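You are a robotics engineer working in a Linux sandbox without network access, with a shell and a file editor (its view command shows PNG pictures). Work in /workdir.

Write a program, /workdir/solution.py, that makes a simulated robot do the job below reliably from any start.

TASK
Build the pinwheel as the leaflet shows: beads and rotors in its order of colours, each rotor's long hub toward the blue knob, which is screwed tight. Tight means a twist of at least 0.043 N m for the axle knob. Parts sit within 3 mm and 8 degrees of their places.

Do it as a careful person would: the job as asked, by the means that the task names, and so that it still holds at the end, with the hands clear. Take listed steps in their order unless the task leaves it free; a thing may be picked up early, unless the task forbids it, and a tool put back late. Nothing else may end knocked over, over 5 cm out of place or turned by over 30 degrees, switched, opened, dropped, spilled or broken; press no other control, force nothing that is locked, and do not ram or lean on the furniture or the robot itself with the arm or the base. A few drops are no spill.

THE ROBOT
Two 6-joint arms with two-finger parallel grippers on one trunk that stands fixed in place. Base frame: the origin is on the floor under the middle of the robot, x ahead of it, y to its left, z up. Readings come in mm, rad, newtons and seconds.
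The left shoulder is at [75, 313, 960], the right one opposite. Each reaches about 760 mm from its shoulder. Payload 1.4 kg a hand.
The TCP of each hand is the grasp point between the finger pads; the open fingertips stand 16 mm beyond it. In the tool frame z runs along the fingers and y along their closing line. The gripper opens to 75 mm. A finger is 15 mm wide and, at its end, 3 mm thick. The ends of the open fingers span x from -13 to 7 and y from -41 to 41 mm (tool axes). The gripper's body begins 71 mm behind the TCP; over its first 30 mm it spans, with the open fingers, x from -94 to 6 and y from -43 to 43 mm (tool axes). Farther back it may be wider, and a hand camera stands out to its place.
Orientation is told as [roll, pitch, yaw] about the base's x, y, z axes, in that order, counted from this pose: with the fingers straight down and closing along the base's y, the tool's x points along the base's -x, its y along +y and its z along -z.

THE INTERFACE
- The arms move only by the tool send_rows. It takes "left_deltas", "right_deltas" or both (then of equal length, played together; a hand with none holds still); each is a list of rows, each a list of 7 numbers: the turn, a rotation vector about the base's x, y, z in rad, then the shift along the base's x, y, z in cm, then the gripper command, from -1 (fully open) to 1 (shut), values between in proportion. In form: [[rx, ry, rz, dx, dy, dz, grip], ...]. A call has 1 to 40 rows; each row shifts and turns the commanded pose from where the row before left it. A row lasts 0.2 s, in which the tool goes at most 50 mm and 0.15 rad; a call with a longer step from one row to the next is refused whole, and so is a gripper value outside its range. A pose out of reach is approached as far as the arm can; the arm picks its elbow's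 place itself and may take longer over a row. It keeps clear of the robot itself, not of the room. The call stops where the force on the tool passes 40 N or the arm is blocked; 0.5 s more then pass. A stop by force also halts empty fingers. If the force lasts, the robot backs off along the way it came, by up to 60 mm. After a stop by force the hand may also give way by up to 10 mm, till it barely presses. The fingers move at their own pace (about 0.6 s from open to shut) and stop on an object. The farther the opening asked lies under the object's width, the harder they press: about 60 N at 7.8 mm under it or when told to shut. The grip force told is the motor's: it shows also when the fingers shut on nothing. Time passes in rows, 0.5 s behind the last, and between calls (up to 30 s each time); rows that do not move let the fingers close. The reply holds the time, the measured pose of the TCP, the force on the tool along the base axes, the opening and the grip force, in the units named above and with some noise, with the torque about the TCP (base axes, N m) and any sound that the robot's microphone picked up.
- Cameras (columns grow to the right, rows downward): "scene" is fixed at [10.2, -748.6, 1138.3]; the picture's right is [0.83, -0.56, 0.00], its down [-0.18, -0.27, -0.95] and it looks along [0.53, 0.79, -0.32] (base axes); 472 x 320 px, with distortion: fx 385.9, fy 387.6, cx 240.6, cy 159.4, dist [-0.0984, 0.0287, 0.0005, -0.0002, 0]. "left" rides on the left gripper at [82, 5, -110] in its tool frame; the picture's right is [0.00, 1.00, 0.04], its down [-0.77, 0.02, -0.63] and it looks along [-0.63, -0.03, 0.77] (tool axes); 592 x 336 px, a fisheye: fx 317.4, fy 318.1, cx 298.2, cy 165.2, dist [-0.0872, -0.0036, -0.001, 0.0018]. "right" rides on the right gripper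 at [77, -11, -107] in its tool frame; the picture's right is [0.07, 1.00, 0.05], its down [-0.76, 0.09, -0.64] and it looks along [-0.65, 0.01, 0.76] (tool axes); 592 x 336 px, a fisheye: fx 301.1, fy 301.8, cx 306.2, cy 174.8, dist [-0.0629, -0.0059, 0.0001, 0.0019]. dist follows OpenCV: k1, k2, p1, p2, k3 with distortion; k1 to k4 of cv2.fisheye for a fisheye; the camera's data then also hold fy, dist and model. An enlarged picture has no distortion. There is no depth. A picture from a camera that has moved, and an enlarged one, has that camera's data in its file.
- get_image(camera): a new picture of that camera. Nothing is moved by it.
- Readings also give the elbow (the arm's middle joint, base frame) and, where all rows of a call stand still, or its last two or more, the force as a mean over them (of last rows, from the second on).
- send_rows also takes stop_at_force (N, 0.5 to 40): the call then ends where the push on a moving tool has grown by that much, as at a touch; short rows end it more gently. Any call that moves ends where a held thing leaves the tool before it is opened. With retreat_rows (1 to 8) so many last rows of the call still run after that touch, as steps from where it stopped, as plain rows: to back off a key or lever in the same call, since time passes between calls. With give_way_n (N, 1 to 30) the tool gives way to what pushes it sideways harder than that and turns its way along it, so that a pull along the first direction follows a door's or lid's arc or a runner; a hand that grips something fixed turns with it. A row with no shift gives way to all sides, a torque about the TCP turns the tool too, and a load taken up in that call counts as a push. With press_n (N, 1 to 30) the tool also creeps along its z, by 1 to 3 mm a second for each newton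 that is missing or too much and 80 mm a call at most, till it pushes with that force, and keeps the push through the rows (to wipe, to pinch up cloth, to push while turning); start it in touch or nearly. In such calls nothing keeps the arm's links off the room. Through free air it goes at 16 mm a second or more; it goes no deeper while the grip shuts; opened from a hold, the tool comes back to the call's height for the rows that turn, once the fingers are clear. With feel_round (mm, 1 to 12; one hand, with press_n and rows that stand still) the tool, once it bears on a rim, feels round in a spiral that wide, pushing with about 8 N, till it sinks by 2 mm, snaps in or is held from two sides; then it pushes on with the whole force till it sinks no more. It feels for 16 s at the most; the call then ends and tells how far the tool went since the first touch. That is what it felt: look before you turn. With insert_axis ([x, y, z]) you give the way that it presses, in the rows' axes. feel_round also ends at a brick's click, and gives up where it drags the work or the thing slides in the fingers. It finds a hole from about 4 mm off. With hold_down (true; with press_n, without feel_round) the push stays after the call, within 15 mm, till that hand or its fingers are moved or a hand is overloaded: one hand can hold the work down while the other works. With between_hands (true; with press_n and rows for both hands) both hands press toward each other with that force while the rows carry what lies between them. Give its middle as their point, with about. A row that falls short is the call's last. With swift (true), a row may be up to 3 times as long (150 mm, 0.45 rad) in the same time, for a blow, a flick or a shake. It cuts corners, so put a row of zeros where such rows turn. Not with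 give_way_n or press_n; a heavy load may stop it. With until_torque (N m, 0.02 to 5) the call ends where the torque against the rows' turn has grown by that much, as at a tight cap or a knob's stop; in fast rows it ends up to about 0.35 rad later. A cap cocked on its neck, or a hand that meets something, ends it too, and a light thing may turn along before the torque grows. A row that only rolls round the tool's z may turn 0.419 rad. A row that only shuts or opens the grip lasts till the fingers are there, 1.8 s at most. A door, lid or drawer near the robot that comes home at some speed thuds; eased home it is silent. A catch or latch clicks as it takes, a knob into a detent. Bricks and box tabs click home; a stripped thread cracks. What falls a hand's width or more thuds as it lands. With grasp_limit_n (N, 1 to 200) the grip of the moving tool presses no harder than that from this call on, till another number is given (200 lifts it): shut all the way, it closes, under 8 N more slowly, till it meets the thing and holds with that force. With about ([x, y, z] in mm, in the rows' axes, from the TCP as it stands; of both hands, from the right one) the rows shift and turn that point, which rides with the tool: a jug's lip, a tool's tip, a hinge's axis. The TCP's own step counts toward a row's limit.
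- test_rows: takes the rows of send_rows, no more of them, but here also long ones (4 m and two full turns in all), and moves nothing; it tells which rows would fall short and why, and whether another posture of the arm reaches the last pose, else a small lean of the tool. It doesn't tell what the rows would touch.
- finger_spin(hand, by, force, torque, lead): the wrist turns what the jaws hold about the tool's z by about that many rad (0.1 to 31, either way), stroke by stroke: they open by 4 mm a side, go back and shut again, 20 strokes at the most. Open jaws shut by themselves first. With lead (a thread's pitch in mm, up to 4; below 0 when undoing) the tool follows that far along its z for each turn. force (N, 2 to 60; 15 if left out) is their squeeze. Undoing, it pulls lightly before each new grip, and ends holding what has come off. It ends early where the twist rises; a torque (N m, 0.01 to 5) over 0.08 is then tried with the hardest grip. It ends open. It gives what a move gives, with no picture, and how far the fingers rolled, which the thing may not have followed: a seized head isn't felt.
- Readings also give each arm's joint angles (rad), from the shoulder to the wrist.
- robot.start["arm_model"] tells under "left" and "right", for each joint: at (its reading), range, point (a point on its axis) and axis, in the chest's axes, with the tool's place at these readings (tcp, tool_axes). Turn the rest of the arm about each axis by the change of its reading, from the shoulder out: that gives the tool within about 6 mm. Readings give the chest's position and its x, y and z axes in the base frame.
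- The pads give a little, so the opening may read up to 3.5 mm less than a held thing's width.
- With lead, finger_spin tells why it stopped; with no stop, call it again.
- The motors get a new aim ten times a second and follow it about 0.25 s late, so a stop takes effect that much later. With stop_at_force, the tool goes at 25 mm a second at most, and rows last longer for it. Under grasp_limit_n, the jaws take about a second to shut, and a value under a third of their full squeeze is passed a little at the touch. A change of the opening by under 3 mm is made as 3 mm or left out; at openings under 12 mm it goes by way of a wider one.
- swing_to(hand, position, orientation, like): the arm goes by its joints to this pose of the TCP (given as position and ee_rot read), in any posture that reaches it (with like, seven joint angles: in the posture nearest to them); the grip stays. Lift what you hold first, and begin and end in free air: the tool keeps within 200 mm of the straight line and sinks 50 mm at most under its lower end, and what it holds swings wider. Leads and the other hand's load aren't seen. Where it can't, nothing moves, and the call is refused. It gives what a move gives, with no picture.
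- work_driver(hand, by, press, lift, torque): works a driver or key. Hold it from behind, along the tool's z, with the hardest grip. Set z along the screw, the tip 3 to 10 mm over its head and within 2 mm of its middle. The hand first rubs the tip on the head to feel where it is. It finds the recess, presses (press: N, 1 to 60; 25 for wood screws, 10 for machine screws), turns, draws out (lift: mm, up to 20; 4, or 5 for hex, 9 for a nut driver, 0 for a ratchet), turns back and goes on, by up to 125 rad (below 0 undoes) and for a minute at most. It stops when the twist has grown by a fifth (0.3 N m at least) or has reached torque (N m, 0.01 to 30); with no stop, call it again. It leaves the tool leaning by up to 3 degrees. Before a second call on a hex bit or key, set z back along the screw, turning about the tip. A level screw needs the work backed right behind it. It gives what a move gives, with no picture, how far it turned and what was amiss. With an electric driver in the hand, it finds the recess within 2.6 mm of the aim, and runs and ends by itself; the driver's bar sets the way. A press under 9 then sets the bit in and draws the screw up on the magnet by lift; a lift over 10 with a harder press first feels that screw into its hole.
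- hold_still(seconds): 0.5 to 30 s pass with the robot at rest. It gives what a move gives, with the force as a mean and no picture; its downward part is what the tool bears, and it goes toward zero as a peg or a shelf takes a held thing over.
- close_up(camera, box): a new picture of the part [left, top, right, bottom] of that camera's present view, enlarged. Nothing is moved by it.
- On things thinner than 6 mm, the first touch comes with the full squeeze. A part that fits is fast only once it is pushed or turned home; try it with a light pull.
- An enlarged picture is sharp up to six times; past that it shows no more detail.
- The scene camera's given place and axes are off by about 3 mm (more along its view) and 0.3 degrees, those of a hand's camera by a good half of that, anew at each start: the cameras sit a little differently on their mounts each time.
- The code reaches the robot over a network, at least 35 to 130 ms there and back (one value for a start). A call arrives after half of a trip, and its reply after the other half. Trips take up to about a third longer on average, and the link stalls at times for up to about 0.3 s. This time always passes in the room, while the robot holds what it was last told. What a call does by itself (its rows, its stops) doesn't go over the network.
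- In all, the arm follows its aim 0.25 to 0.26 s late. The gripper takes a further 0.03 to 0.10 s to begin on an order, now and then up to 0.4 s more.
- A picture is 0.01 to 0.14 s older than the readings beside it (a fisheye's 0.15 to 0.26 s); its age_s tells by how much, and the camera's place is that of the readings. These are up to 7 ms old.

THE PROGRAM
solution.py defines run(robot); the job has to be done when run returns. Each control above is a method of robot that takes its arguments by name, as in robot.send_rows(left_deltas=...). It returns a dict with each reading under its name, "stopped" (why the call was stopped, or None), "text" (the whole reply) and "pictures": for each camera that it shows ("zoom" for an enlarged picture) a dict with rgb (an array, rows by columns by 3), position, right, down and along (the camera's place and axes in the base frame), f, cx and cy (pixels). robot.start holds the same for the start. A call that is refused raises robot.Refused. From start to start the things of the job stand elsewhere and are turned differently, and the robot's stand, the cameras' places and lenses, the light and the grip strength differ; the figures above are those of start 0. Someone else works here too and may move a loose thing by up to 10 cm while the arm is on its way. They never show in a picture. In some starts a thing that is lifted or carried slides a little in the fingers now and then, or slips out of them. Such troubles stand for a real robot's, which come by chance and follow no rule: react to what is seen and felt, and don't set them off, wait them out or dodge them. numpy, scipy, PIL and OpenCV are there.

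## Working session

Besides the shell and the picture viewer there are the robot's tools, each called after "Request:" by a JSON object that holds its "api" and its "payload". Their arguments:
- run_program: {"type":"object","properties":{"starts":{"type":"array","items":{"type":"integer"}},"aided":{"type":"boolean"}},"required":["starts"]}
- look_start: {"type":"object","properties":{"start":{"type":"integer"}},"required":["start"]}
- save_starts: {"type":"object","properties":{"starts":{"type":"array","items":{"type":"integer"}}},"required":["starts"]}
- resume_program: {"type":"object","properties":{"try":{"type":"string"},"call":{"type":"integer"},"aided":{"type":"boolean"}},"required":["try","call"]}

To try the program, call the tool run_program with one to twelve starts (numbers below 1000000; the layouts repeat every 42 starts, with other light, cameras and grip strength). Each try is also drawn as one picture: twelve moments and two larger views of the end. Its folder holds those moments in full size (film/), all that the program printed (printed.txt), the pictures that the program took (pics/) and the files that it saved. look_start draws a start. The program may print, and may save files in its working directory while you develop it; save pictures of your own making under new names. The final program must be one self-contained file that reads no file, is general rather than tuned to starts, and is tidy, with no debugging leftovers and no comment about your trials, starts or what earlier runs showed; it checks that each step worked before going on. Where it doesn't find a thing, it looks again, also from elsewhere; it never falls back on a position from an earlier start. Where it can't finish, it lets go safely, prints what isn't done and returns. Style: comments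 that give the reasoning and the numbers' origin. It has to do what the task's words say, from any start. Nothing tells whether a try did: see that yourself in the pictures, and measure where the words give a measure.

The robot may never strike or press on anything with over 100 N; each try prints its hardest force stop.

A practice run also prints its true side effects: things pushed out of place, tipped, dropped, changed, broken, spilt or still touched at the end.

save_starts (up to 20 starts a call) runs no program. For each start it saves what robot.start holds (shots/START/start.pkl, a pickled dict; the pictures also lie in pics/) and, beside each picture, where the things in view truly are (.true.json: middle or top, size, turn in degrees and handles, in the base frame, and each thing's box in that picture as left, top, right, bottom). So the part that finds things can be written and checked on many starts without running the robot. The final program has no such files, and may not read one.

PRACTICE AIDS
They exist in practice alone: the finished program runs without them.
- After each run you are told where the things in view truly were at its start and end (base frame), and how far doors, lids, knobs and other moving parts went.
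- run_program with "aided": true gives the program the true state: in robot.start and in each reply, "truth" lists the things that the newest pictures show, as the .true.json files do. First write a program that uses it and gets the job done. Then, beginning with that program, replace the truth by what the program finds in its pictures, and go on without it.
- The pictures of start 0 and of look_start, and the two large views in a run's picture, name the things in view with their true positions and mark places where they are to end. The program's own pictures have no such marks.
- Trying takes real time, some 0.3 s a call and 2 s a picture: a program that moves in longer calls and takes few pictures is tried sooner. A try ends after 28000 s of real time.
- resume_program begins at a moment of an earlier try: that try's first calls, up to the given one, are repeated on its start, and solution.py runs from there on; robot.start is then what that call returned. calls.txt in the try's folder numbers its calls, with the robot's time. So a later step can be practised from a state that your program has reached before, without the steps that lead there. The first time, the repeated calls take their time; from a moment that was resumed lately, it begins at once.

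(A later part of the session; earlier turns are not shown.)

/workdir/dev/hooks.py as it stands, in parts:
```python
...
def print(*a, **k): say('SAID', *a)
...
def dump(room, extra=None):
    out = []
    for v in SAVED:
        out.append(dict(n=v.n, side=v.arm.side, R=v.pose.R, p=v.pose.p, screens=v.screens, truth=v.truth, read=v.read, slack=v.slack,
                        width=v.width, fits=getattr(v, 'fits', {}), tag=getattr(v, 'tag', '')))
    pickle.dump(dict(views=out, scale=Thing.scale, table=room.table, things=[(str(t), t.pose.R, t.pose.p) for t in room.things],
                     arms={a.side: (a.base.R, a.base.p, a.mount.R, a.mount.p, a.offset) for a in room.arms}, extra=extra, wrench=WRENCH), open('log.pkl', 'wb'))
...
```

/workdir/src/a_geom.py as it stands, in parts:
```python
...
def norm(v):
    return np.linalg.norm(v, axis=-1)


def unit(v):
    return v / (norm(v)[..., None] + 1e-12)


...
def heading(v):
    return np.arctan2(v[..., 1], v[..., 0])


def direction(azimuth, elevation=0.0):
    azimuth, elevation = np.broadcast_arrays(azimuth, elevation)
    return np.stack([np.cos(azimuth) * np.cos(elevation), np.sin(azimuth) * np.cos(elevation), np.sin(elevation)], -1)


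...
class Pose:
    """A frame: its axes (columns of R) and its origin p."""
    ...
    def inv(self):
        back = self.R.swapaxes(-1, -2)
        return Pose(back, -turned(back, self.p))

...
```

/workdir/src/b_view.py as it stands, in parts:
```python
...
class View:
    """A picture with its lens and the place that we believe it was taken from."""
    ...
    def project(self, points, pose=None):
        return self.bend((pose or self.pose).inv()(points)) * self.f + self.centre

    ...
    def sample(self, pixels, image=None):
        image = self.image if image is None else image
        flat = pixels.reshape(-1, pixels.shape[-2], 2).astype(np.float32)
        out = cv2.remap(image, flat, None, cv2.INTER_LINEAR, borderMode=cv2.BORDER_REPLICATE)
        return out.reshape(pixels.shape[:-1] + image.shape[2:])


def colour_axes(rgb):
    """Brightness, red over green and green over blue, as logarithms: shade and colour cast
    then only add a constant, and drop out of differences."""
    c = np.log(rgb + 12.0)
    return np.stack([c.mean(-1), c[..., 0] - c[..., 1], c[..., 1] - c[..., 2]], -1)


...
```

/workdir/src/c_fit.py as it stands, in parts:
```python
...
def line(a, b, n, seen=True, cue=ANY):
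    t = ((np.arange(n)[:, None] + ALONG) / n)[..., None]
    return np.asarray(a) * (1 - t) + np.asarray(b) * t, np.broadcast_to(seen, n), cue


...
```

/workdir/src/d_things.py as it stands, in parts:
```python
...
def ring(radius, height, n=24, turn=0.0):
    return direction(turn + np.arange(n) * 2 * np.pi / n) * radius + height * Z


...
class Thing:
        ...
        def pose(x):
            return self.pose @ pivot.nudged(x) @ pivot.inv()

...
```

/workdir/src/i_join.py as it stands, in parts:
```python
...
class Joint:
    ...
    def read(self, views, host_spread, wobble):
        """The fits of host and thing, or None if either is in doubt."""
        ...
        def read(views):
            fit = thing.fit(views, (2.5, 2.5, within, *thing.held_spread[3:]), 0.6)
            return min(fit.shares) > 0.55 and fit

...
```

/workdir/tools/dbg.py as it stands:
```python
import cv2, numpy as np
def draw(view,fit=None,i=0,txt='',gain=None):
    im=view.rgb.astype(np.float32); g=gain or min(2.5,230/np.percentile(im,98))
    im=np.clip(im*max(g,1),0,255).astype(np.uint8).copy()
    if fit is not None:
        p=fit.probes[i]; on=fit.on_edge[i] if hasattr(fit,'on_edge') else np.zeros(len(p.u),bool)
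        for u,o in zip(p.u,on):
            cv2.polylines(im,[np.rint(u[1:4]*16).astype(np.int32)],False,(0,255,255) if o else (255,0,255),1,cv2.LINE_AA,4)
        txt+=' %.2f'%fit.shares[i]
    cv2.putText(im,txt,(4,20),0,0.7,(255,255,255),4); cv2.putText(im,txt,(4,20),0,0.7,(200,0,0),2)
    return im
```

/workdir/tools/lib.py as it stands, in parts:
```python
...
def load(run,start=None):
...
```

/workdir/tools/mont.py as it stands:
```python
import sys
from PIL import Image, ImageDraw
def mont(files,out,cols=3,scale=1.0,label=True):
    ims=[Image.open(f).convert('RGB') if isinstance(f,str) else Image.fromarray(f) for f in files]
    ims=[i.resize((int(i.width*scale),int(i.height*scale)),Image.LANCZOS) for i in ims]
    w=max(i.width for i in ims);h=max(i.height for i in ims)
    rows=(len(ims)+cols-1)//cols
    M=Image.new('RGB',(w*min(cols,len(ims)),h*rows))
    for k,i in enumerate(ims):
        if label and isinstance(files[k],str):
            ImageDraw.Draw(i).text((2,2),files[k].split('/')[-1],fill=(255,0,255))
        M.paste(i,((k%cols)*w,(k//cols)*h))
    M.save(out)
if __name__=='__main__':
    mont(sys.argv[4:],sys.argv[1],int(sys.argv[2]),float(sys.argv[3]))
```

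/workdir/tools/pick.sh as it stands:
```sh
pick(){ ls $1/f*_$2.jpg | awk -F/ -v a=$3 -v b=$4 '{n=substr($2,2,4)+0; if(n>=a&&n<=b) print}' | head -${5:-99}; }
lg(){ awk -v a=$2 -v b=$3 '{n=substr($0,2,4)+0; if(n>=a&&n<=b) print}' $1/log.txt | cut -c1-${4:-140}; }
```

```bash
cd /workdir/runs && source ../tools/pick.sh && python ../tools/mont.py /tmp/m.jpg 4 0.55 $(pick 048_start52 Spacer 560 595 8) && cat ../src/j_survey.py
```

```text
# ---------------------------------------------------------------- finding things

def overview(room, arm, low, high):
    """Pictures that between them show that part of the table, from near and from above where the arm can."""
    points = RANDOM.uniform([*low, room.table + 10], [*high, room.table + 10], (250, 3))
    q = RANDOM.uniform([-1.3, -0.4, 0.9, 0.7, -0.6, -1.9], [1.3, 1.0, 2.0, 1.45, 0.6, 1.9], (2500, 6))
    q = q[np.abs((arm.tool(q) @ arm.mount).p[:, 2] - room.table - 340) < 70]
    q = q[room.gauge(arm)(q) > 35]
    camera = arm.tool(q) @ arm.mount
    seen = camera.inv()(points)
    shown = arm.lens.inside(arm.lens.project(seen, Pose()), 20) & (unit(seen)[..., 2] > 0.65)
    shown &= ~Solids(arm.screens(arm.mount.inv())).hide(np.zeros(3), seen)
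    # A spot is shown the better the more pixels it gets; 1 is straight down from 400 mm.
    quality = shown * np.minimum(400 ** 2 * (camera.p[:, 2:] - room.table) / norm(seen) ** 3, 1)
    need, stops, views = np.ones(len(points)), [], []
    while len(stops) < 7 and (need ** 2).mean() > 0.015:
        best = (quality @ need ** 2).argmax()
        need *= 1 - 0.75 * quality[best]
        stops.append(q[best])
        quality[best] = 0
    while stops:
        if room.go_to_first(arm, [stops.pop(int(norm(stops - arm.q).argmin()))]) is not None:
            views.append(room.picture(arm, without=room.things))
    return views


def side_of(room, arm):
    """Two corners of the arm's side of the table, from the foot to the end of its reach."""
    x, y, _ = room.all(Foot)[0].pose.p
    out = y + arm.outward * 620
    return np.array([(170, min(y, out)), (x + 310, max(y, out))])


def try_places(room, thing, flat, count):
    """The free places at which the map shows the thing best; it is given the size seen there."""
    found = []
    for span in thing.spans:
        thing.span = span
        found += [(score, span, pose) for score, pose in flat.matches(thing.marks(), thing.turns, room.table + thing.raised)]
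    others = Solids([s for t in room.things if t is not thing and not isinstance(t, Tray) for s in t.solids()])
    found = [f for f in sorted(found, key=lambda f: -f[0]) if f[0] > 0.3 and others.distance(f[2].p + 10 * Z) > 0
             and (thing.raised or room.floor(f[2].p) == room.table)]
    for _, thing.span, pose in found[:count]:
        yield Pose(pose.R, [*pose.p[:2], room.floor(pose.p) if thing.raised else room.table])


def find_large(room, thing, flat):
    """For things that the overview shows well enough."""
    for thing.pose in try_places(room, thing, flat, 4):
        fit = thing.fit(flat.views[-7:], thing.lying_spread, 1.0)
        if fit.share > 0.6:
            thing.pose, thing.span = fit.pose, thing.span and thing.span * (1 + fit.x[6])
            return True
    return False


def fit_lying(thing, place, views):
    """The best fit among the ways that it may lie in at this place, and the place that this implies."""
    fits = []
    for lie in thing.lies():
        thing.pose = place @ lie
        fits.append((thing.fit(views, np.multiply(thing.lying_spread, 2), 0.7), lie))
    fit, lie = max(fits, key=lambda pair: pair[0].score)
    found = fit.pose @ lie.inv()
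    return fit, Pose(rot(Z, heading(found.x)), [*found.p[:2], place.p[2]])


def find_part(room, arm, thing, flat):
    """A place counts if the part's outline fits close-ups from two sides."""
    for place in try_places(room, thing, flat, 4):
        thing.pose = place @ thing.lies()[0]
        views, back, focus = [], heading(arm.stand.p - place.p), thing.focus()
        for side in (-1, 1):
            if not room.look_from(arm, focus, direction(back + side, 62 * DEG), 0.25, 190, room.all(Tray) + [thing]):
                break
            views.append(room.picture(arm, focus, [thing], 25))
            fit, place = fit_lying(thing, place, views)
            if not thing.is_seen(fit, views):
                break
        else:
            thing.pose, thing.spans = fit.pose, [thing.span]
            return True
    return False


def survey(room):
    """Each arm looks over its own side, first for what belongs there, and then for whatever is
    still missing. Large things come first, since bits of them may look like the small ones."""
    colours = "green", "white", "orange"
    left = [Leaflet(Pose()), StickTray(Pose()), Stick(Pose()), *(Bead(Pose(), c) for c in colours), Block(Pose()),
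            Spacer(Pose()), Spacer(Pose())]
    right = [left[0], Tray(Pose()), *(Rotor(Pose(), c) for c in colours), Knob(Pose())]
    views = []
    for arm, wanted in zip(room.arms * 3, [left, right] + [left + right[2:], right + left[2:]] * 2):
        wanted = [thing for thing in wanted if thing not in room.things]
        if not wanted:
            continue
        room.make_way(arm)
        low, high = side_of(room, arm)
        fine = Map(overview(room, arm, low, high), low, high, 2)
        views += fine.views
        coarse = Map(views, low - (0, 250), high + (0, 250), 4)
        for thing in wanted:
            if find_part(room, arm, thing, fine) if thing.raised else find_large(room, thing, coarse):
                room.things.append(thing)
            if room.all(Leaflet):
                room.unknown = [room.layer(35)]
    missing = [str(thing) for thing in left + right[1:] if thing not in room.things]
    if missing:
        raise Trouble("not found: " + ", ".join(missing))


def find_again(room, thing):
    """Looks round the place where it was, and then over the whole table."""
    near = min(room.arms, key=lambda arm: norm(arm.stand.p - thing.pose.p))
    was, middle = thing.pose, thing.points().mean(0)[:2]
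    for arm, bounds in [(near, (middle - 190, middle + 190))] + [(arm, side_of(room, arm)) for arm in (near, room.other(near))]:
        room.make_way(arm)
        if find_part(room, arm, thing, Map(overview(room, arm, *bounds), *bounds, 2)):
            return
    thing.pose = was
    raise Trouble(f"the {thing} is nowhere to be seen")


def read_leaflet(room):
    """The colours of the beads from the bottom up, and of the rotors from the block outward."""
    leaflet = room.all(Leaflet)[0]
    spots = leaflet.on_sheet(Leaflet.beads + Leaflet.rotors, leaflet.pose)
    for arm in room.arms * 2:
        room.make_way(arm)
        if not room.look_from(arm, spots, (leaflet.pose @ leaflet.sheet).z, 0.25, 350, [leaflet], 30):
            continue
        pose = leaflet.fit([room.picture(arm, without=[leaflet])], leaflet.lying_spread).pose
        view, orders = room.picture(arm, spots, margin=25), []
        for places, radius in ((Leaflet.beads, 2.5), (Leaflet.rotors, 4)):
            patches = [leaflet.on_sheet(place + ring(radius, 0)[:, :2], pose) for place in places]
            # Of the three colours, green is the least red and orange the most, by over 0.25 each.
            red = colour_axes(view.sample(view.project(patches)))[..., 1].mean(1)
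            if np.diff(np.sort(red)).min() > 0.12:
                orders.append([("green", "white", "orange")[rank] for rank in red.argsort().argsort()])
        if len(orders) == 2:
            return orders
    raise Trouble("the leaflet can't be read")
```

View /tmp/m.jpg

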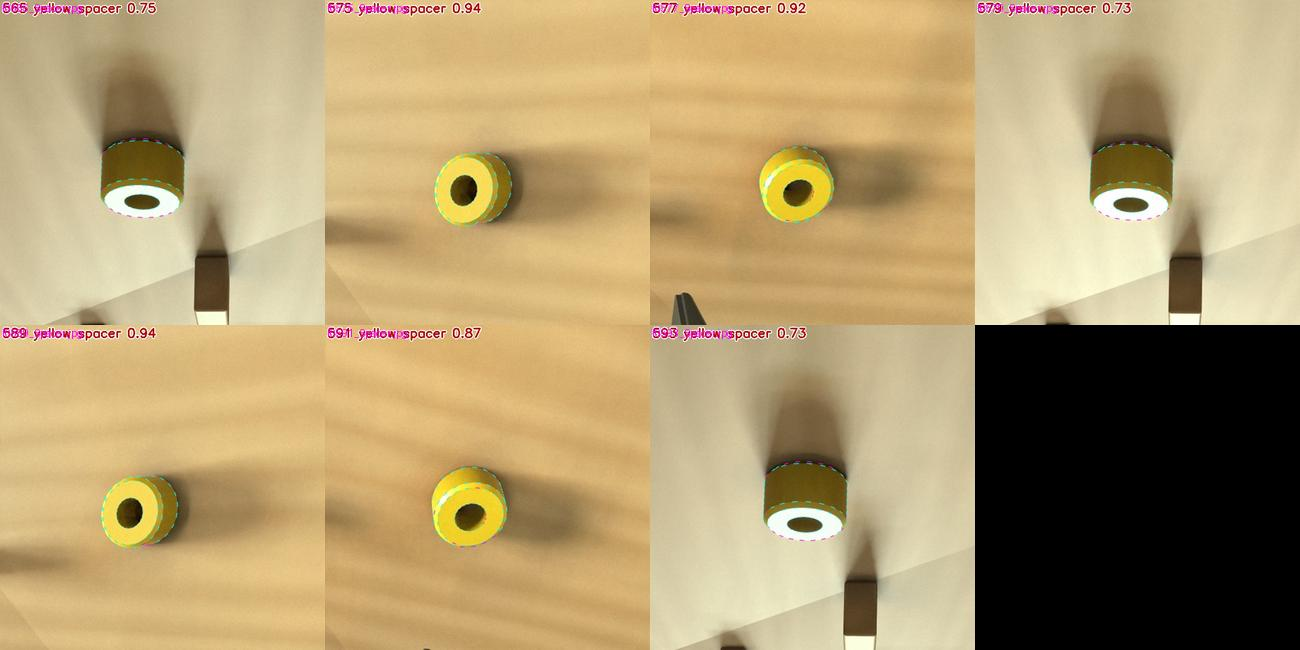

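```bash
cd /workdir && ls runs | tail -42 | tr '\n' ' '; cat > /tmp/tint.py <<'E'
exec(open('/workdir/tools/lib.py').read())
K={'bead':Bead,'spacer':Spacer,'rotor':Rotor,'knob':Knob}
out=[]
for d in sorted(glob.glob('runs/04[1-8]_*')):
    run=d[5:]
    if not os.path.exists(d+'/log.pkl'): continue
    n=int(run.split('start')[1])
    L=pickle.load(open(d+'/log.pkl','rb')); Thing.scale=L['scale']
    F=sorted([f for f in glob.glob(d+'/pics/*.png') if '/000_' not in f],key=lambda f:int(os.path.basename(f).split('_')[0]))
    if not L['views']: continue
    for e,f in zip(L['views'],F[-len(L['views']):]):
        for name,(R,p,share) in e['fits'].items():
            c,k=name.split()
            if k not in K: continue
            j=json.load(open(f[:-3]+'json')); j['rgb']=np.array(Image.open(f).convert('RGB')); v=View(j); v.pose=Pose(e['R'],e['p']); v.screens=e['screens']
            t=K[k](Pose(R,p),c); eye=t.pose.inv()(v.pose.p)
            top=ring(0.75*t.radius,t.height); side=direction(heading(eye)+np.linspace(-0.9,0.9,24))*t.radius+0.7*t.height*Z
            r=[]
            for pts in top,side:
                P=t.pose(pts*t.scale); r.append(np.median(colour_axes(v.sample(v.project(P))),0))
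            err=min([norm(np.array(x['centre'])-t.pose(t.height/2*Z)) for x in (e['truth'] or []) if k in x['name'] and (k in('spacer','knob') or c in x['name'])],default=-1)
            out.append((run,e['n'],c,k,share,err,unit(eye)[2],t.pose.z[2],p[2]-L['table'],r[0],r[1]))
pickle.dump(out,open('/tmp/tints.pkl','wb')); print(len(out))
E
python /tmp/tint.py
```

```text
035_start1 036_start1 037_start1 038_start1 039_start0 039_start2 039_start7 040_start10 040_start11 040_start13 040_start16 040_start17 040_start19 040_start3 040_start5 040_start6 040_start9 041_start1 041_start11 041_start3 041_start5 042_start0 042_start1 042_start10 042_start12 042_start2 042_start3 042_start5 042_start8 043_start10 044_start10 045_start10 046_start10 047_start10 048_start42 048_start43 048_start44 048_start45 048_start47 048_start52 048_start53 048_start54 862
```

```bash
cd /workdir && cat > /tmp/tint2.py <<'E'
import pickle,numpy as np,cv2
O=pickle.load(open('/tmp/tints.pkl','rb'))
im=np.full((620,1500,3),255,np.uint8); C=dict(green=(0,150,0),orange=(0,100,255),yellow=(0,200,200),white=(120,120,120),blue=(255,0,0))
def xy(i,t): return (int(i*500+230+t[0]*190),int(380-t[1]*160))
for i in range(3):
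    for g in np.arange(-1.5,2.6,.5):
        cv2.line(im,xy(i,(-1.1,g)),xy(i,(1.3,g)),(220,220,220) if g else (0,0,0)); 
        if -1.1<g<1.3: cv2.line(im,xy(i,(g,-1.5)),xy(i,(g,2.5)),(220,220,220) if g else (0,0,0))
for o in O:
    if o[4]<0.5: continue
    top,side=o[9][1:],o[10][1:]
    if o[6]<0.1: continue
    for i,t in enumerate((top,side,max(top,side,key=np.linalg.norm))): cv2.circle(im,xy(i,t),2,C[o[2]],-1) if o[3]!='rotor' else cv2.circle(im,xy(i,t),4,C[o[2]],1)
cv2.imwrite('/tmp/m.png',im)
np.set_printoptions(precision=2,suppress=True)
for o in O:
    if o[4]<0.62 and o[6]>0.1: print(o[0],o[1],o[2],o[3],'share %.2f err %.0f el %.2f h %d'%(o[4],o[5],o[6],o[8]),o[9][1:],o[10][1:])
E
python /tmp/tint2.py
```

```text
041_start1 306 white bead share 0.49 err -1 el 0.31 h 202 [ 0.03 -0.  ] [0.06 0.02]
041_start1 312 white bead share 0.28 err -1 el 0.15 h 202 [ 0.05 -0.  ] [0.06 0.  ]
041_start11 131 orange rotor share 0.36 err -1 el 0.85 h 6 [0.56 0.9 ] [0.52 0.83]
041_start11 252 white bead share 0.56 err -1 el 0.42 h 187 [0.04 0.16] [0.05 0.18]
041_start11 255 white bead share 0.59 err -1 el 0.49 h 174 [0.05 0.17] [0.06 0.18]
041_start11 376 yellow spacer share 0.18 err 53 el 0.97 h 4 [0.2  0.48] [0.2  0.48]
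041_start11 426 yellow spacer share 0.51 err 6 el 0.82 h 189 [0.18 1.12] [0.19 1.18]
041_start11 428 yellow spacer share 0.52 err 6 el 0.72 h 190 [0.2  1.07] [0.13 1.07]
041_start11 430 yellow spacer share 0.57 err 6 el 0.54 h 190 [0.19 0.95] [0.11 0.91]
041_start11 432 yellow spacer share 0.59 err 6 el 0.60 h 190 [0.2  0.91] [0.16 0.98]
041_start11 434 yellow spacer share 0.57 err 6 el 0.54 h 190 [0.19 1.03] [0.16 1.04]
041_start11 439 yellow spacer share 0.49 err 7 el 0.72 h 189 [0.18 0.91] [0.12 1.13]
041_start11 441 yellow spacer share 0.49 err 7 el 0.66 h 189 [0.18 1.03] [0.13 1.06]
041_start3 83 white bead share 0.11 err -1 el 0.89 h 5 [0.17 0.19] [0.18 0.2 ]
041_start3 85 white bead share 0.03 err -1 el 0.72 h 0 [0.06 0.05] [0.07 0.05]
041_start3 87 white bead share 0.26 err -1 el 0.89 h 4 [0.18 0.17] [0.19 0.18]
041_start3 259 white bead share 0.42 err -1 el 0.16 h 193 [ 0.01 -0.  ] [ 0.02 -0.01]
041_start5 81 green bead share 0.51 err -1 el 0.87 h 0 [-0.73  0.59] [-0.52  0.52]
041_start5 83 green bead share 0.51 err -1 el 0.90 h 0 [0.06 0.13] [0.07 0.14]
042_start0 80 green bead share 0.51 err -1 el 0.89 h 0 [-0.82  0.58] [-0.64  0.51]
042_start0 82 green bead share 0.51 err -1 el 0.87 h 0 [0.02 0.15] [0.   0.13]
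042_start0 88 white bead share 0.51 err -1 el 0.89 h 0 [0.28 0.35] [0.07 0.15]
042_start0 90 white bead share 0.21 err -1 el 0.91 h 0 [0.05 0.13] [0.05 0.13]
042_start0 92 white bead share 0.43 err -1 el 0.90 h 0 [0.31 0.32] [0.06 0.15]
042_start0 156 white bead share 0.40 err -1 el 0.88 h 0 [0.28 0.34] [0.07 0.14]
042_start0 158 white bead share 0.15 err -1 el 0.90 h 0 [0.02 0.13] [0.08 0.15]
042_start0 175 white bead share 0.31 err -1 el 0.89 h 0 [0.1  0.14] [0.09 0.15]
042_start0 177 white bead share 0.10 err -1 el 0.83 h 0 [0.03 0.15] [0.04 0.17]
042_start0 179 white bead share 0.41 err -1 el 0.84 h 1 [-0.05  0.09] [-0.07  0.1 ]
042_start0 196 white bead share 0.51 err -1 el 0.88 h 0 [0.28 0.3 ] [0.07 0.14]
042_start0 214 white bead share 0.16 err -1 el 0.84 h 0 [-0.02  0.1 ] [-0.02  0.11]
042_start0 216 white bead share 0.13 err -1 el 0.89 h 0 [0.05 0.18] [0.04 0.18]
042_start0 218 white bead share 0.25 err -1 el 0.91 h 0 [0.05 0.19] [0.22 0.25]
042_start0 220 white bead share 0.15 err -1 el 0.89 h 4 [0.2  0.44] [0.16 0.38]
042_start8 173 blue knob share 0.59 err 7 el 0.88 h 6 [-0.13 -0.48] [ 0.14 -0.18]
042_start8 648 green rotor share 0.60 err -1 el 0.88 h 192 [-0.77  0.87] [-0.9   0.91]
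042_start8 650 green rotor share 0.60 err -1 el 0.65 h 192 [-0.82  0.76] [-0.95  0.94]
042_start8 781 yellow spacer share 0.53 err 6 el 0.46 h 190 [0.27 1.07] [0.21 1.3 ]
042_start8 783 yellow spacer share 0.56 err 6 el 0.85 h 190 [0.29 1.3 ] [0.19 1.33]
042_start8 785 yellow spacer share 0.56 err 6 el 0.82 h 190 [0.28 1.27] [0.22 1.38]
042_start8 797 blue knob share 0.62 err 8 el 0.77 h 6 [-0.28 -0.69] [ 0.01 -0.46]
048_start42 603 white rotor share 0.53 err -1 el 0.86 h 189 [0.1  0.06] [0.08 0.05]
048_start42 605 white rotor share 0.60 err -1 el 0.76 h 188 [0.09 0.06] [0.09 0.05]
048_start42 607 white rotor share 0.56 err -1 el 0.43 h 188 [0.09 0.06] [0.09 0.05]
048_start42 609 white rotor share 0.59 err -1 el 0.56 h 188 [0.09 0.06] [0.   0.04]
048_start42 611 white rotor share 0.59 err -1 el 0.79 h 188 [0.09 0.07] [0.04 0.05]
048_start42 614 white rotor share 0.53 err -1 el 0.53 h 188 [0.07 0.07] [0.06 0.06]
048_start42 616 white rotor share 0.50 err -1 el 0.73 h 188 [0.05 0.04] [0.04 0.03]
048_start42 618 white rotor share 0.50 err -1 el 0.40 h 187 [0.07 0.06] [0.05 0.06]
048_start42 620 white rotor share 0.56 err -1 el 0.62 h 188 [0.05 0.05] [0.06 0.06]
048_start42 622 white rotor share 0.50 err -1 el 0.45 h 188 [0.05 0.04] [0.06 0.07]
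048_start42 637 white rotor share 0.23 err -1 el 0.93 h 0 [0.1  0.11] [0.1 0.1]
048_start42 639 white rotor share 0.13 err -1 el 0.90 h 0 [0.1  0.12] [0.1  0.13]
048_start42 641 white rotor share 0.48 err -1 el 0.89 h 0 [0.32 0.18] [0.08 0.12]
048_start42 657 white rotor share 0.03 err -1 el 0.93 h 4 [0.25 0.31] [0.11 0.13]
048_start42 659 white rotor share 0.43 err -1 el 0.81 h 0 [0.12 0.08] [0.12 0.11]
048_start42 661 white rotor share 0.11 err -1 el 0.91 h 5 [0.24 0.31] [0.15 0.2 ]
048_start42 663 white rotor share 0.13 err -1 el 0.81 h 0 [0.08 0.04] [0.09 0.04]
048_start42 680 white rotor share 0.42 err -1 el 0.80 h 0 [0.24 0.35] [0.12 0.16]
048_start42 682 white rotor share 0.00 err -1 el 0.90 h 0 [0.05 0.07] [0.06 0.08]
048_start42 684 white rotor share 0.29 err -1 el 0.79 h 0 [0.25 0.35] [0.11 0.17]
048_start42 686 white rotor share 0.41 err -1 el 0.83 h 2 [0.12 0.18] [0.13 0.16]
048_start44 121 green rotor share 0.10 err -1 el 0.90 h 5 [0.17 0.24] [0.19 0.25]
048_start44 127 green rotor share 0.13 err -1 el 0.86 h 5 [0.17 0.26] [0.2  0.28]
048_start44 156 green rotor share 0.39 err -1 el 0.91 h 0 [0.01 0.05] [-0.03 -0.01]
048_start44 158 green rotor share 0.00 err -1 el 0.91 h 0 [-0.01  0.01] [0.02 0.01]
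048_start44 447 yellow spacer share 0.59 err 6 el 0.61 h 187 [0.02 0.43] [0.08 0.67]
048_start44 449 yellow spacer share 0.59 err 6 el 0.75 h 187 [0.02 0.39] [0.25 1.02]
048_start44 490 orange rotor share 0.56 err -1 el 0.68 h 188 [0.16 0.28] [0.87 0.95]
048_start44 492 orange rotor share 0.54 err -1 el 0.65 h 187 [0.18 0.3 ] [0.94 1.25]
048_start44 531 white rotor share 0.57 err -1 el 0.87 h 185 [0.04 0.07] [0.06 0.07]
048_start44 533 white rotor share 0.57 err -1 el 0.77 h 185 [0.04 0.06] [0.1  0.11]
048_start44 570 green rotor share 0.59 err -1 el 0.85 h 185 [-0.96  0.84] [-0.86  0.78]
048_start44 572 green rotor share 0.59 err -1 el 0.43 h 185 [-0.45  0.5 ] [-0.79  0.68]
048_start44 574 yellow spacer share 0.00 err -1 el 1.00 h 0 [0.05 0.05] [0.05 0.05]
048_start44 626 yellow spacer share 0.48 err 6 el 0.80 h 184 [0.24 0.98] [0.18 1.04]
048_start44 628 yellow spacer share 0.45 err 5 el 0.74 h 184 [0.24 1.24] [0.19 1.05]
048_start44 630 yellow spacer share 0.50 err 6 el 0.58 h 184 [0.25 1.27] [0.23 1.16]
048_start44 632 yellow spacer share 0.54 err 7 el 0.42 h 184 [0.24 0.66] [0.18 0.97]
048_start44 634 yellow spacer share 0.54 err 7 el 0.81 h 184 [0.11 0.72] [0.16 1.04]
048_start44 637 yellow spacer share 0.58 err 4 el 0.36 h 183 [-0.    0.24] [0.11 0.85]
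048_start44 639 yellow spacer share 0.52 err 9 el 0.72 h 184 [-0.04  0.31] [0.09 0.84]
048_start44 643 yellow spacer share 0.52 err 9 el 0.65 h 184 [-0.05  0.29] [0.11 0.86]
048_start44 656 yellow spacer share 0.15 err 197 el 0.91 h -1 [0.1 0.1] [0.08 0.09]
048_start44 658 yellow spacer share 0.00 err 225 el 0.94 h 0 [0.14 0.08] [0.15 0.07]
048_start44 660 yellow spacer share 0.00 err 238 el 0.88 h 0 [0.1  0.08] [0.1  0.08]
048_start44 662 yellow spacer share 0.00 err 234 el 0.92 h 0 [0.15 0.1 ] [0.16 0.11]
048_start44 678 yellow spacer share 0.00 err 215 el 0.89 h 0 [0.08 0.05] [0.08 0.04]
048_start44 680 yellow spacer share 0.00 err 194 el 0.89 h 0 [0.08 0.05] [0.08 0.05]
048_start44 682 yellow spacer share 0.00 err 233 el 0.89 h 0 [0.07 0.06] [0.07 0.06]
048_start44 684 yellow spacer share 0.00 err 206 el 0.89 h 0 [0.07 0.05] [0.07 0.04]
048_start45 456 orange rotor share 0.60 err -1 el 0.82 h 184 [0.64 1.35] [0.69 1.85]
048_start45 458 orange rotor share 0.60 err -1 el 0.78 h 184 [0.62 1.  ] [0.69 1.51]
048_start45 460 white rotor share 0.00 err -1 el 0.98 h 5 [0.21 0.17] [0.21 0.17]
048_start45 511 white rotor share 0.55 err -1 el 0.88 h 184 [ 0.04 -0.01] [ 0.02 -0.02]
048_start45 513 white rotor share 0.55 err -1 el 0.56 h 183 [ 0.03 -0.01] [ 0.01 -0.03]
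048_start45 515 white rotor share 0.49 err -1 el 0.76 h 184 [ 0.03 -0.01] [ 0.01 -0.03]
048_start45 517 white rotor share 0.52 err -1 el 0.76 h 184 [ 0.04 -0.  ] [ 0.02 -0.02]
048_start45 519 white rotor share 0.49 err -1 el 0.71 h 184 [ 0.04 -0.01] [ 0.02 -0.02]
048_start45 522 white rotor share 0.58 err -1 el 0.45 h 183 [0.05 0.01] [ 0.01 -0.  ]
048_start45 524 white rotor share 0.55 err -1 el 0.83 h 183 [0.04 0.01] [ 0.02 -0.02]
048_start45 526 white rotor share 0.54 err -1 el 0.50 h 183 [ 0.03 -0.01] [ 0.02 -0.02]
048_start45 528 white rotor share 0.54 err -1 el 0.66 h 183 [ 0.04 -0.  ] [ 0.01 -0.02]
048_start45 530 white rotor share 0.58 err -1 el 0.76 h 183 [ 0.03 -0.02] [0.07 0.04]
048_start45 569 green rotor share 0.56 err -1 el 0.88 h 182 [-1.01  0.62] [-1.03  0.65]
048_start45 571 green rotor share 0.56 err -1 el 0.59 h 182 [-1.09  0.64] [-1.2   0.65]
048_start45 573 yellow spacer share 0.00 err 108 el 0.99 h 5 [0.21 0.19] [0.22 0.19]
048_start45 624 yellow spacer share 0.50 err 4 el 0.72 h 181 [0.27 1.13] [0.25 1.2 ]
048_start45 626 yellow spacer share 0.43 err 3 el 0.71 h 181 [0.27 1.06] [0.23 1.2 ]
048_start45 628 yellow spacer share 0.57 err 2 el 0.36 h 180 [0.25 0.82] [0.22 1.  ]
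048_start45 630 yellow spacer share 0.50 err 3 el 0.57 h 180 [0.27 1.03] [0.22 1.09]
048_start45 632 yellow spacer share 0.50 err 3 el 0.86 h 180 [0.26 0.94] [0.23 1.01]
048_start53 509 green rotor share 0.59 err -1 el 0.84 h 187 [-1.01  0.6 ] [-1.15  0.65]
048_start53 511 green rotor share 0.59 err -1 el 0.59 h 187 [-0.81  0.55] [-0.92  0.6 ]
048_start53 563 yellow spacer share 0.60 err 6 el 0.58 h 186 [0.13 1.25] [0.12 1.36]
048_start53 565 yellow spacer share 0.60 err 6 el 0.60 h 186 [0.14 1.16] [0.12 1.34]
048_start54 86 white bead share 0.52 err -1 el 0.89 h 0 [0.02 0.17] [0.01 0.2 ]
048_start54 88 white bead share 0.52 err -1 el 0.89 h 0 [0.03 0.26] [0.03 0.25]
048_start54 90 white bead share 0.33 err -1 el 0.90 h 5 [0.18 0.39] [0.17 0.42]
048_start54 495 orange rotor share 0.27 err -1 el 0.99 h 5 [0.57 1.92] [0.53 0.83]
048_start54 539 orange rotor share 0.58 err -1 el 0.67 h 188 [0.59 1.78] [0.64 1.63]
048_start54 541 orange rotor share 0.58 err -1 el 0.87 h 188 [0.52 1.13] [0.61 1.86]
048_start54 572 white rotor share 0.19 err -1 el 0.53 h 5 [0.07 0.34] [0.01 0.26]
048_start54 656 white rotor share 0.17 err -1 el 0.50 h 5 [-0.06  0.13] [-0.05  0.14]
```

View /tmp/m.png

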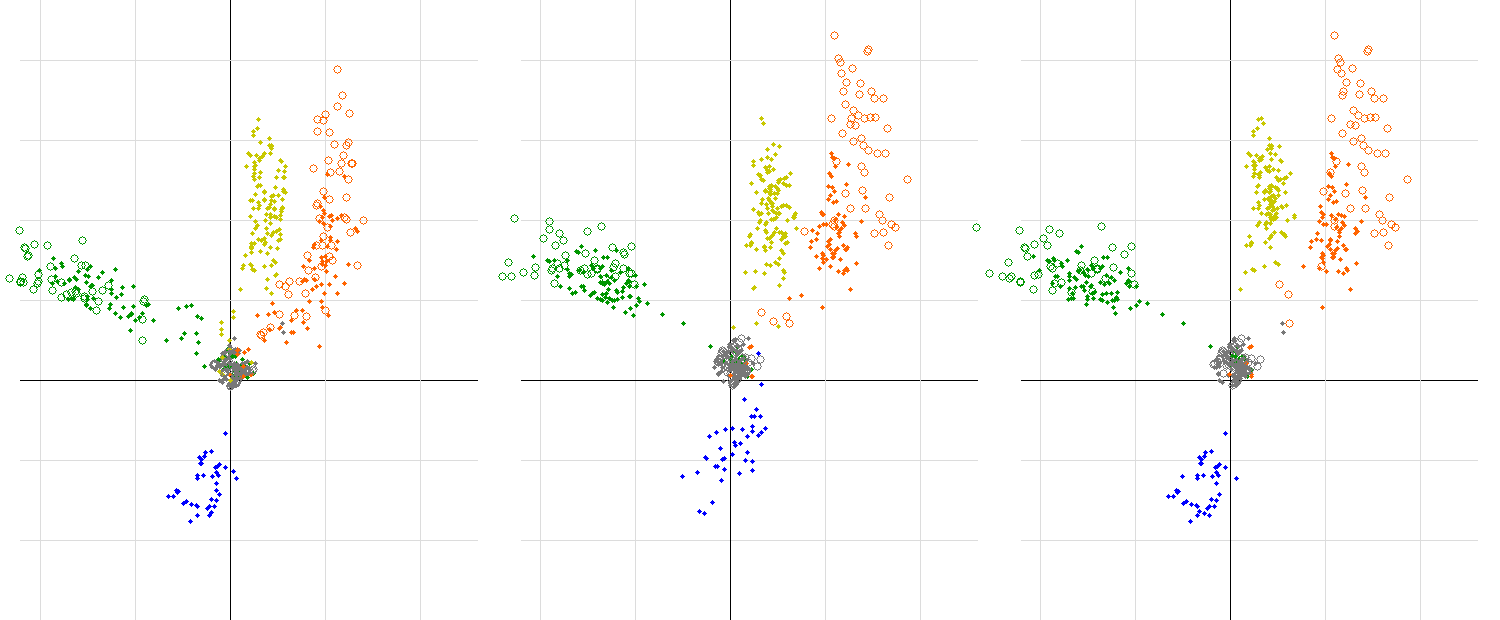

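```bash
cd /workdir && cat > /tmp/tint3.py <<'E'
import pickle,numpy as np
O=pickle.load(open('/tmp/tints.pkl','rb'))
np.set_printoptions(precision=2,suppress=True)
for o in O:
    t=max(o[9][1:],o[10][1:],key=np.linalg.norm)
    if o[4]>0.5 and o[6]>0.1 and (np.linalg.norm(t)<0.45)!=(o[2]=='white'): print(o[0],o[1],o[2],o[3],'share %.2f err %.0f el %.2f h %d'%(o[4],o[5],o[6],o[8]),o[9][1:],o[10][1:])
E
python /tmp/tint3.py; cd runs; source ../tools/pick.sh; python ../tools/mont.py /tmp/m.jpg 5 0.5 $(pick 048_start42 Rotor 603 614 5) $(pick 048_start44 Spacer 626 640 5) $(pick 048_start45 Rotor 511 524 5)
```

```text
041_start1 270 green bead share 0.81 err -1 el 0.31 h 202 [0.03 0.02] [-0.1   0.21]
041_start11 201 green bead share 0.92 err -1 el 0.23 h 200 [0.04 0.16] [0.04 0.2 ]
041_start3 223 green bead share 0.83 err -1 el 0.31 h 192 [0.04 0.01] [0.02 0.11]
041_start3 301 orange bead share 0.85 err -1 el 0.25 h 193 [0.05 0.02] [0.06 0.02]
041_start5 83 green bead share 0.51 err -1 el 0.90 h 0 [0.06 0.13] [0.07 0.14]
042_start0 82 green bead share 0.51 err -1 el 0.87 h 0 [0.02 0.15] [0.   0.13]
042_start0 84 green bead share 1.00 err -1 el 0.90 h 3 [-0.01  0.09] [0.01 0.15]
042_start0 86 green bead share 1.00 err -1 el 0.92 h 3 [-0.03  0.07] [0.  0.1]
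042_start8 325 green bead share 0.79 err -1 el 0.28 h 207 [0.04 0.11] [0.03 0.11]
048_start42 242 green bead share 0.97 err -1 el 0.18 h 198 [0.09 0.02] [0.09 0.02]
048_start42 245 green bead share 0.97 err -1 el 0.17 h 198 [0.1  0.04] [0.11 0.06]
048_start42 335 orange bead share 0.98 err -1 el 0.10 h 192 [0.11 0.03] [0.11 0.02]
048_start42 338 orange bead share 0.95 err -1 el 0.13 h 183 [0.11 0.03] [0.12 0.02]
048_start44 123 green rotor share 1.00 err -1 el 0.90 h 5 [0.03 0.04] [0.06 0.13]
048_start44 125 green rotor share 1.00 err -1 el 0.91 h 6 [0.04 0.05] [0.06 0.13]
048_start44 322 orange bead share 0.79 err -1 el 0.28 h 200 [0.07 0.08] [0.09 0.1 ]
048_start52 375 green bead share 0.90 err -1 el 0.33 h 202 [-0.04  0.14] [-0.24  0.36]
048_start53 204 green bead share 0.90 err -1 el 0.31 h 201 [-0.    0.08] [0.03 0.18]
048_start53 212 green bead share 1.00 err -1 el 0.32 h 189 [0.03 0.15] [-0.03  0.12]
048_start53 275 orange bead share 0.90 err -1 el 0.26 h 204 [-0.    0.03] [0.   0.03]
048_start53 567 blue knob share 1.00 err 4 el 0.99 h 6 [-0.02 -0.33] [0.15 0.16]
048_start54 361 orange bead share 0.86 err -1 el 0.23 h 199 [0.04 0.16] [0.11 0.21]
048_start54 369 orange bead share 0.83 err -1 el 0.27 h 184 [0.04 0.18] [0.1  0.21]
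```

View /tmp/m.jpg

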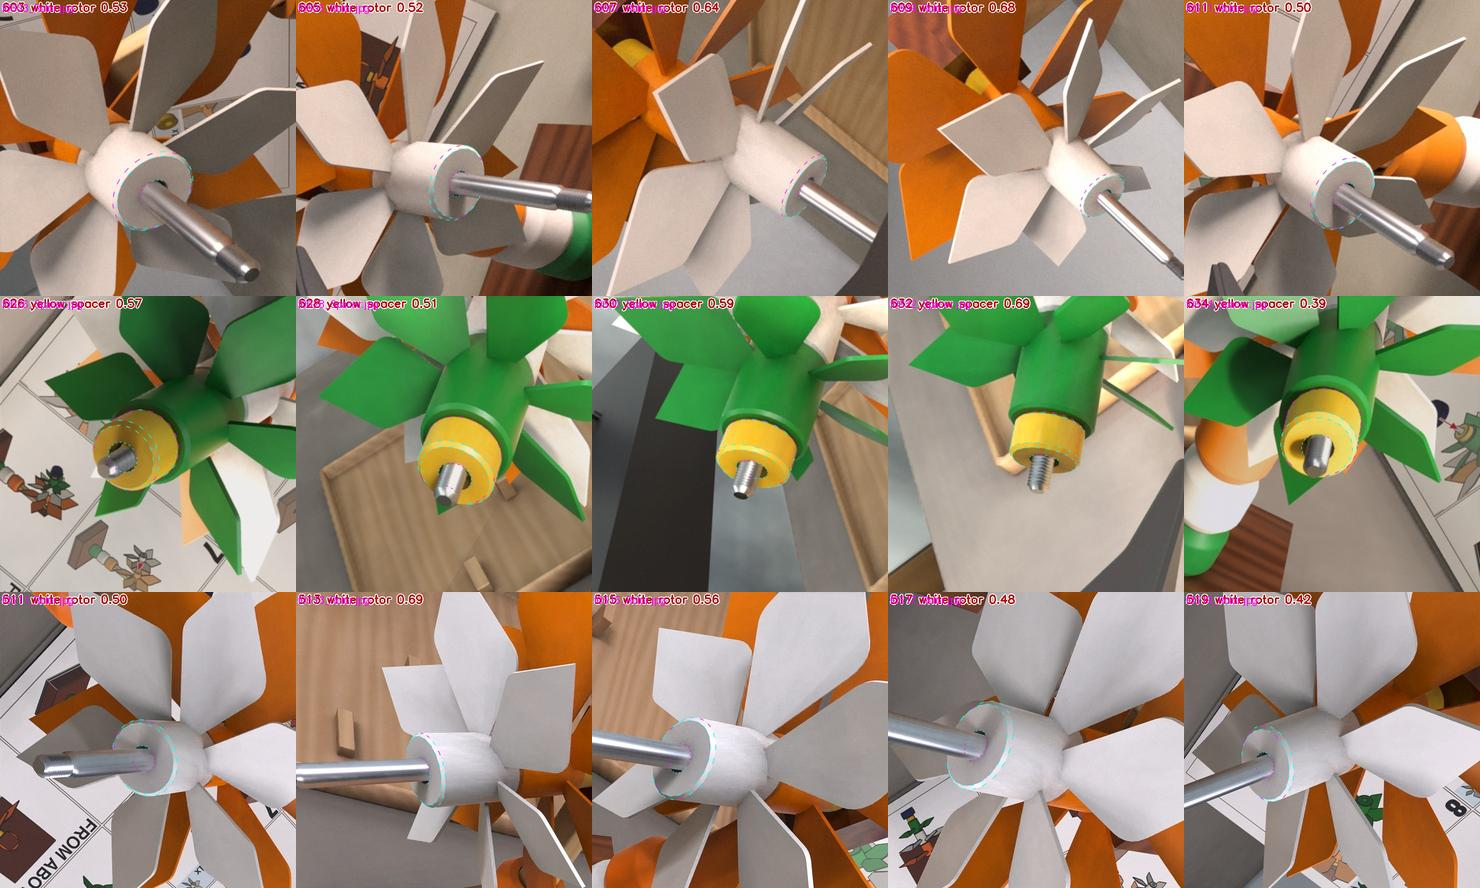

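```bash
cd /workdir/runs; source ../tools/pick.sh; lg 048_start45 630 720 150; lg 048_start53 565 640 150 | head -20; python ../tools/mont.py /tmp/m.jpg 6 0.42 $(pick 048_start45 Block 645 695 12) $(pick 048_start53 Block 575 640 6)
```

```text
[641 1339]   inspected yellow spacer True [ -0.8  -1.  -19.5] want 17.3
[641 1339] CHECKPOINT s10
[652 1362] picked blue knob right [ 3.5  0.  17.1] [-0.3  0.  -0.9] w 23.5 25.3 cost 3.5
[661 1385]   measured host [1.1 0.1 0.2] [-2.  -2.4  0.6] grasp [ 1.2 -0.1 -2.9] [0.3 0.1 0.1]
[672 1402]   deep [-3.3 -2.9  3.9] believed [-0.3 -0.7  5.7]
[681 1423]   measured host [-7.4 -3.8  1.9] [-1.8 -0.7 -0.2] grasp [-1.9  1.1  2.9] [-0.3  1.4 -0.1]
[682 1426] TEXT heard: thud
[692 1440]   deep [ 3.  -0.5 11. ] believed [ 0.1 -1.1  5. ]
[701 1460]   measured host [ 7.8  4.5 -1.6] [1.6 0.5 0.3] grasp [ 2.9 -2.   0.4] [ 0.7 -1.   0.2]
[712 1477]   deep [-3.1  0.9 -1.8] believed [-2.  -0.8  3.4]
[565 1143]   inspected yellow spacer True [ -2.2  -0.6 -16.1] want 17.2
[565 1143] CHECKPOINT s10
[574 1158] picked blue knob right [ 3.8 -0.  20.6] [-0.3  0.  -0.9] w 24.2 26.1 cost 3.2
[583 1180]   measured host [-1.9 -0.1  0.8] [-0.6  0.  -0.8] grasp [0.4 2.2 1. ] [-0.4  0.4 -0.1]
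[593 1197]   deep [-2.6 -1.6  2.8] believed [-0.4  0.2  4. ]
[602 1216]   measured host [-0.5  0.  -0.5] [ 0.  -0.1  0.2] grasp [ 3.1 -1.3 -0.2] [ 0.1 -0.1  0. ]
[612 1232]   deep [ 1.2  1.4 -3.3] believed [ 1.3 -0.6  4.1]
[622 1280]   stroke -14 97 d 3.3 M 71 w 24.4
[623 1284]   stroke 97 108 d 3.3 M 74 w 24.4
[635 1342]   stroke -14 96 d 4.3 M 89 w 24.9
[636 1346]   stroke 96 107 d 4.3 M 60 w 24.9
[640 1364]   stroke -14 96 d 4.6 M 55 w 24.4
```

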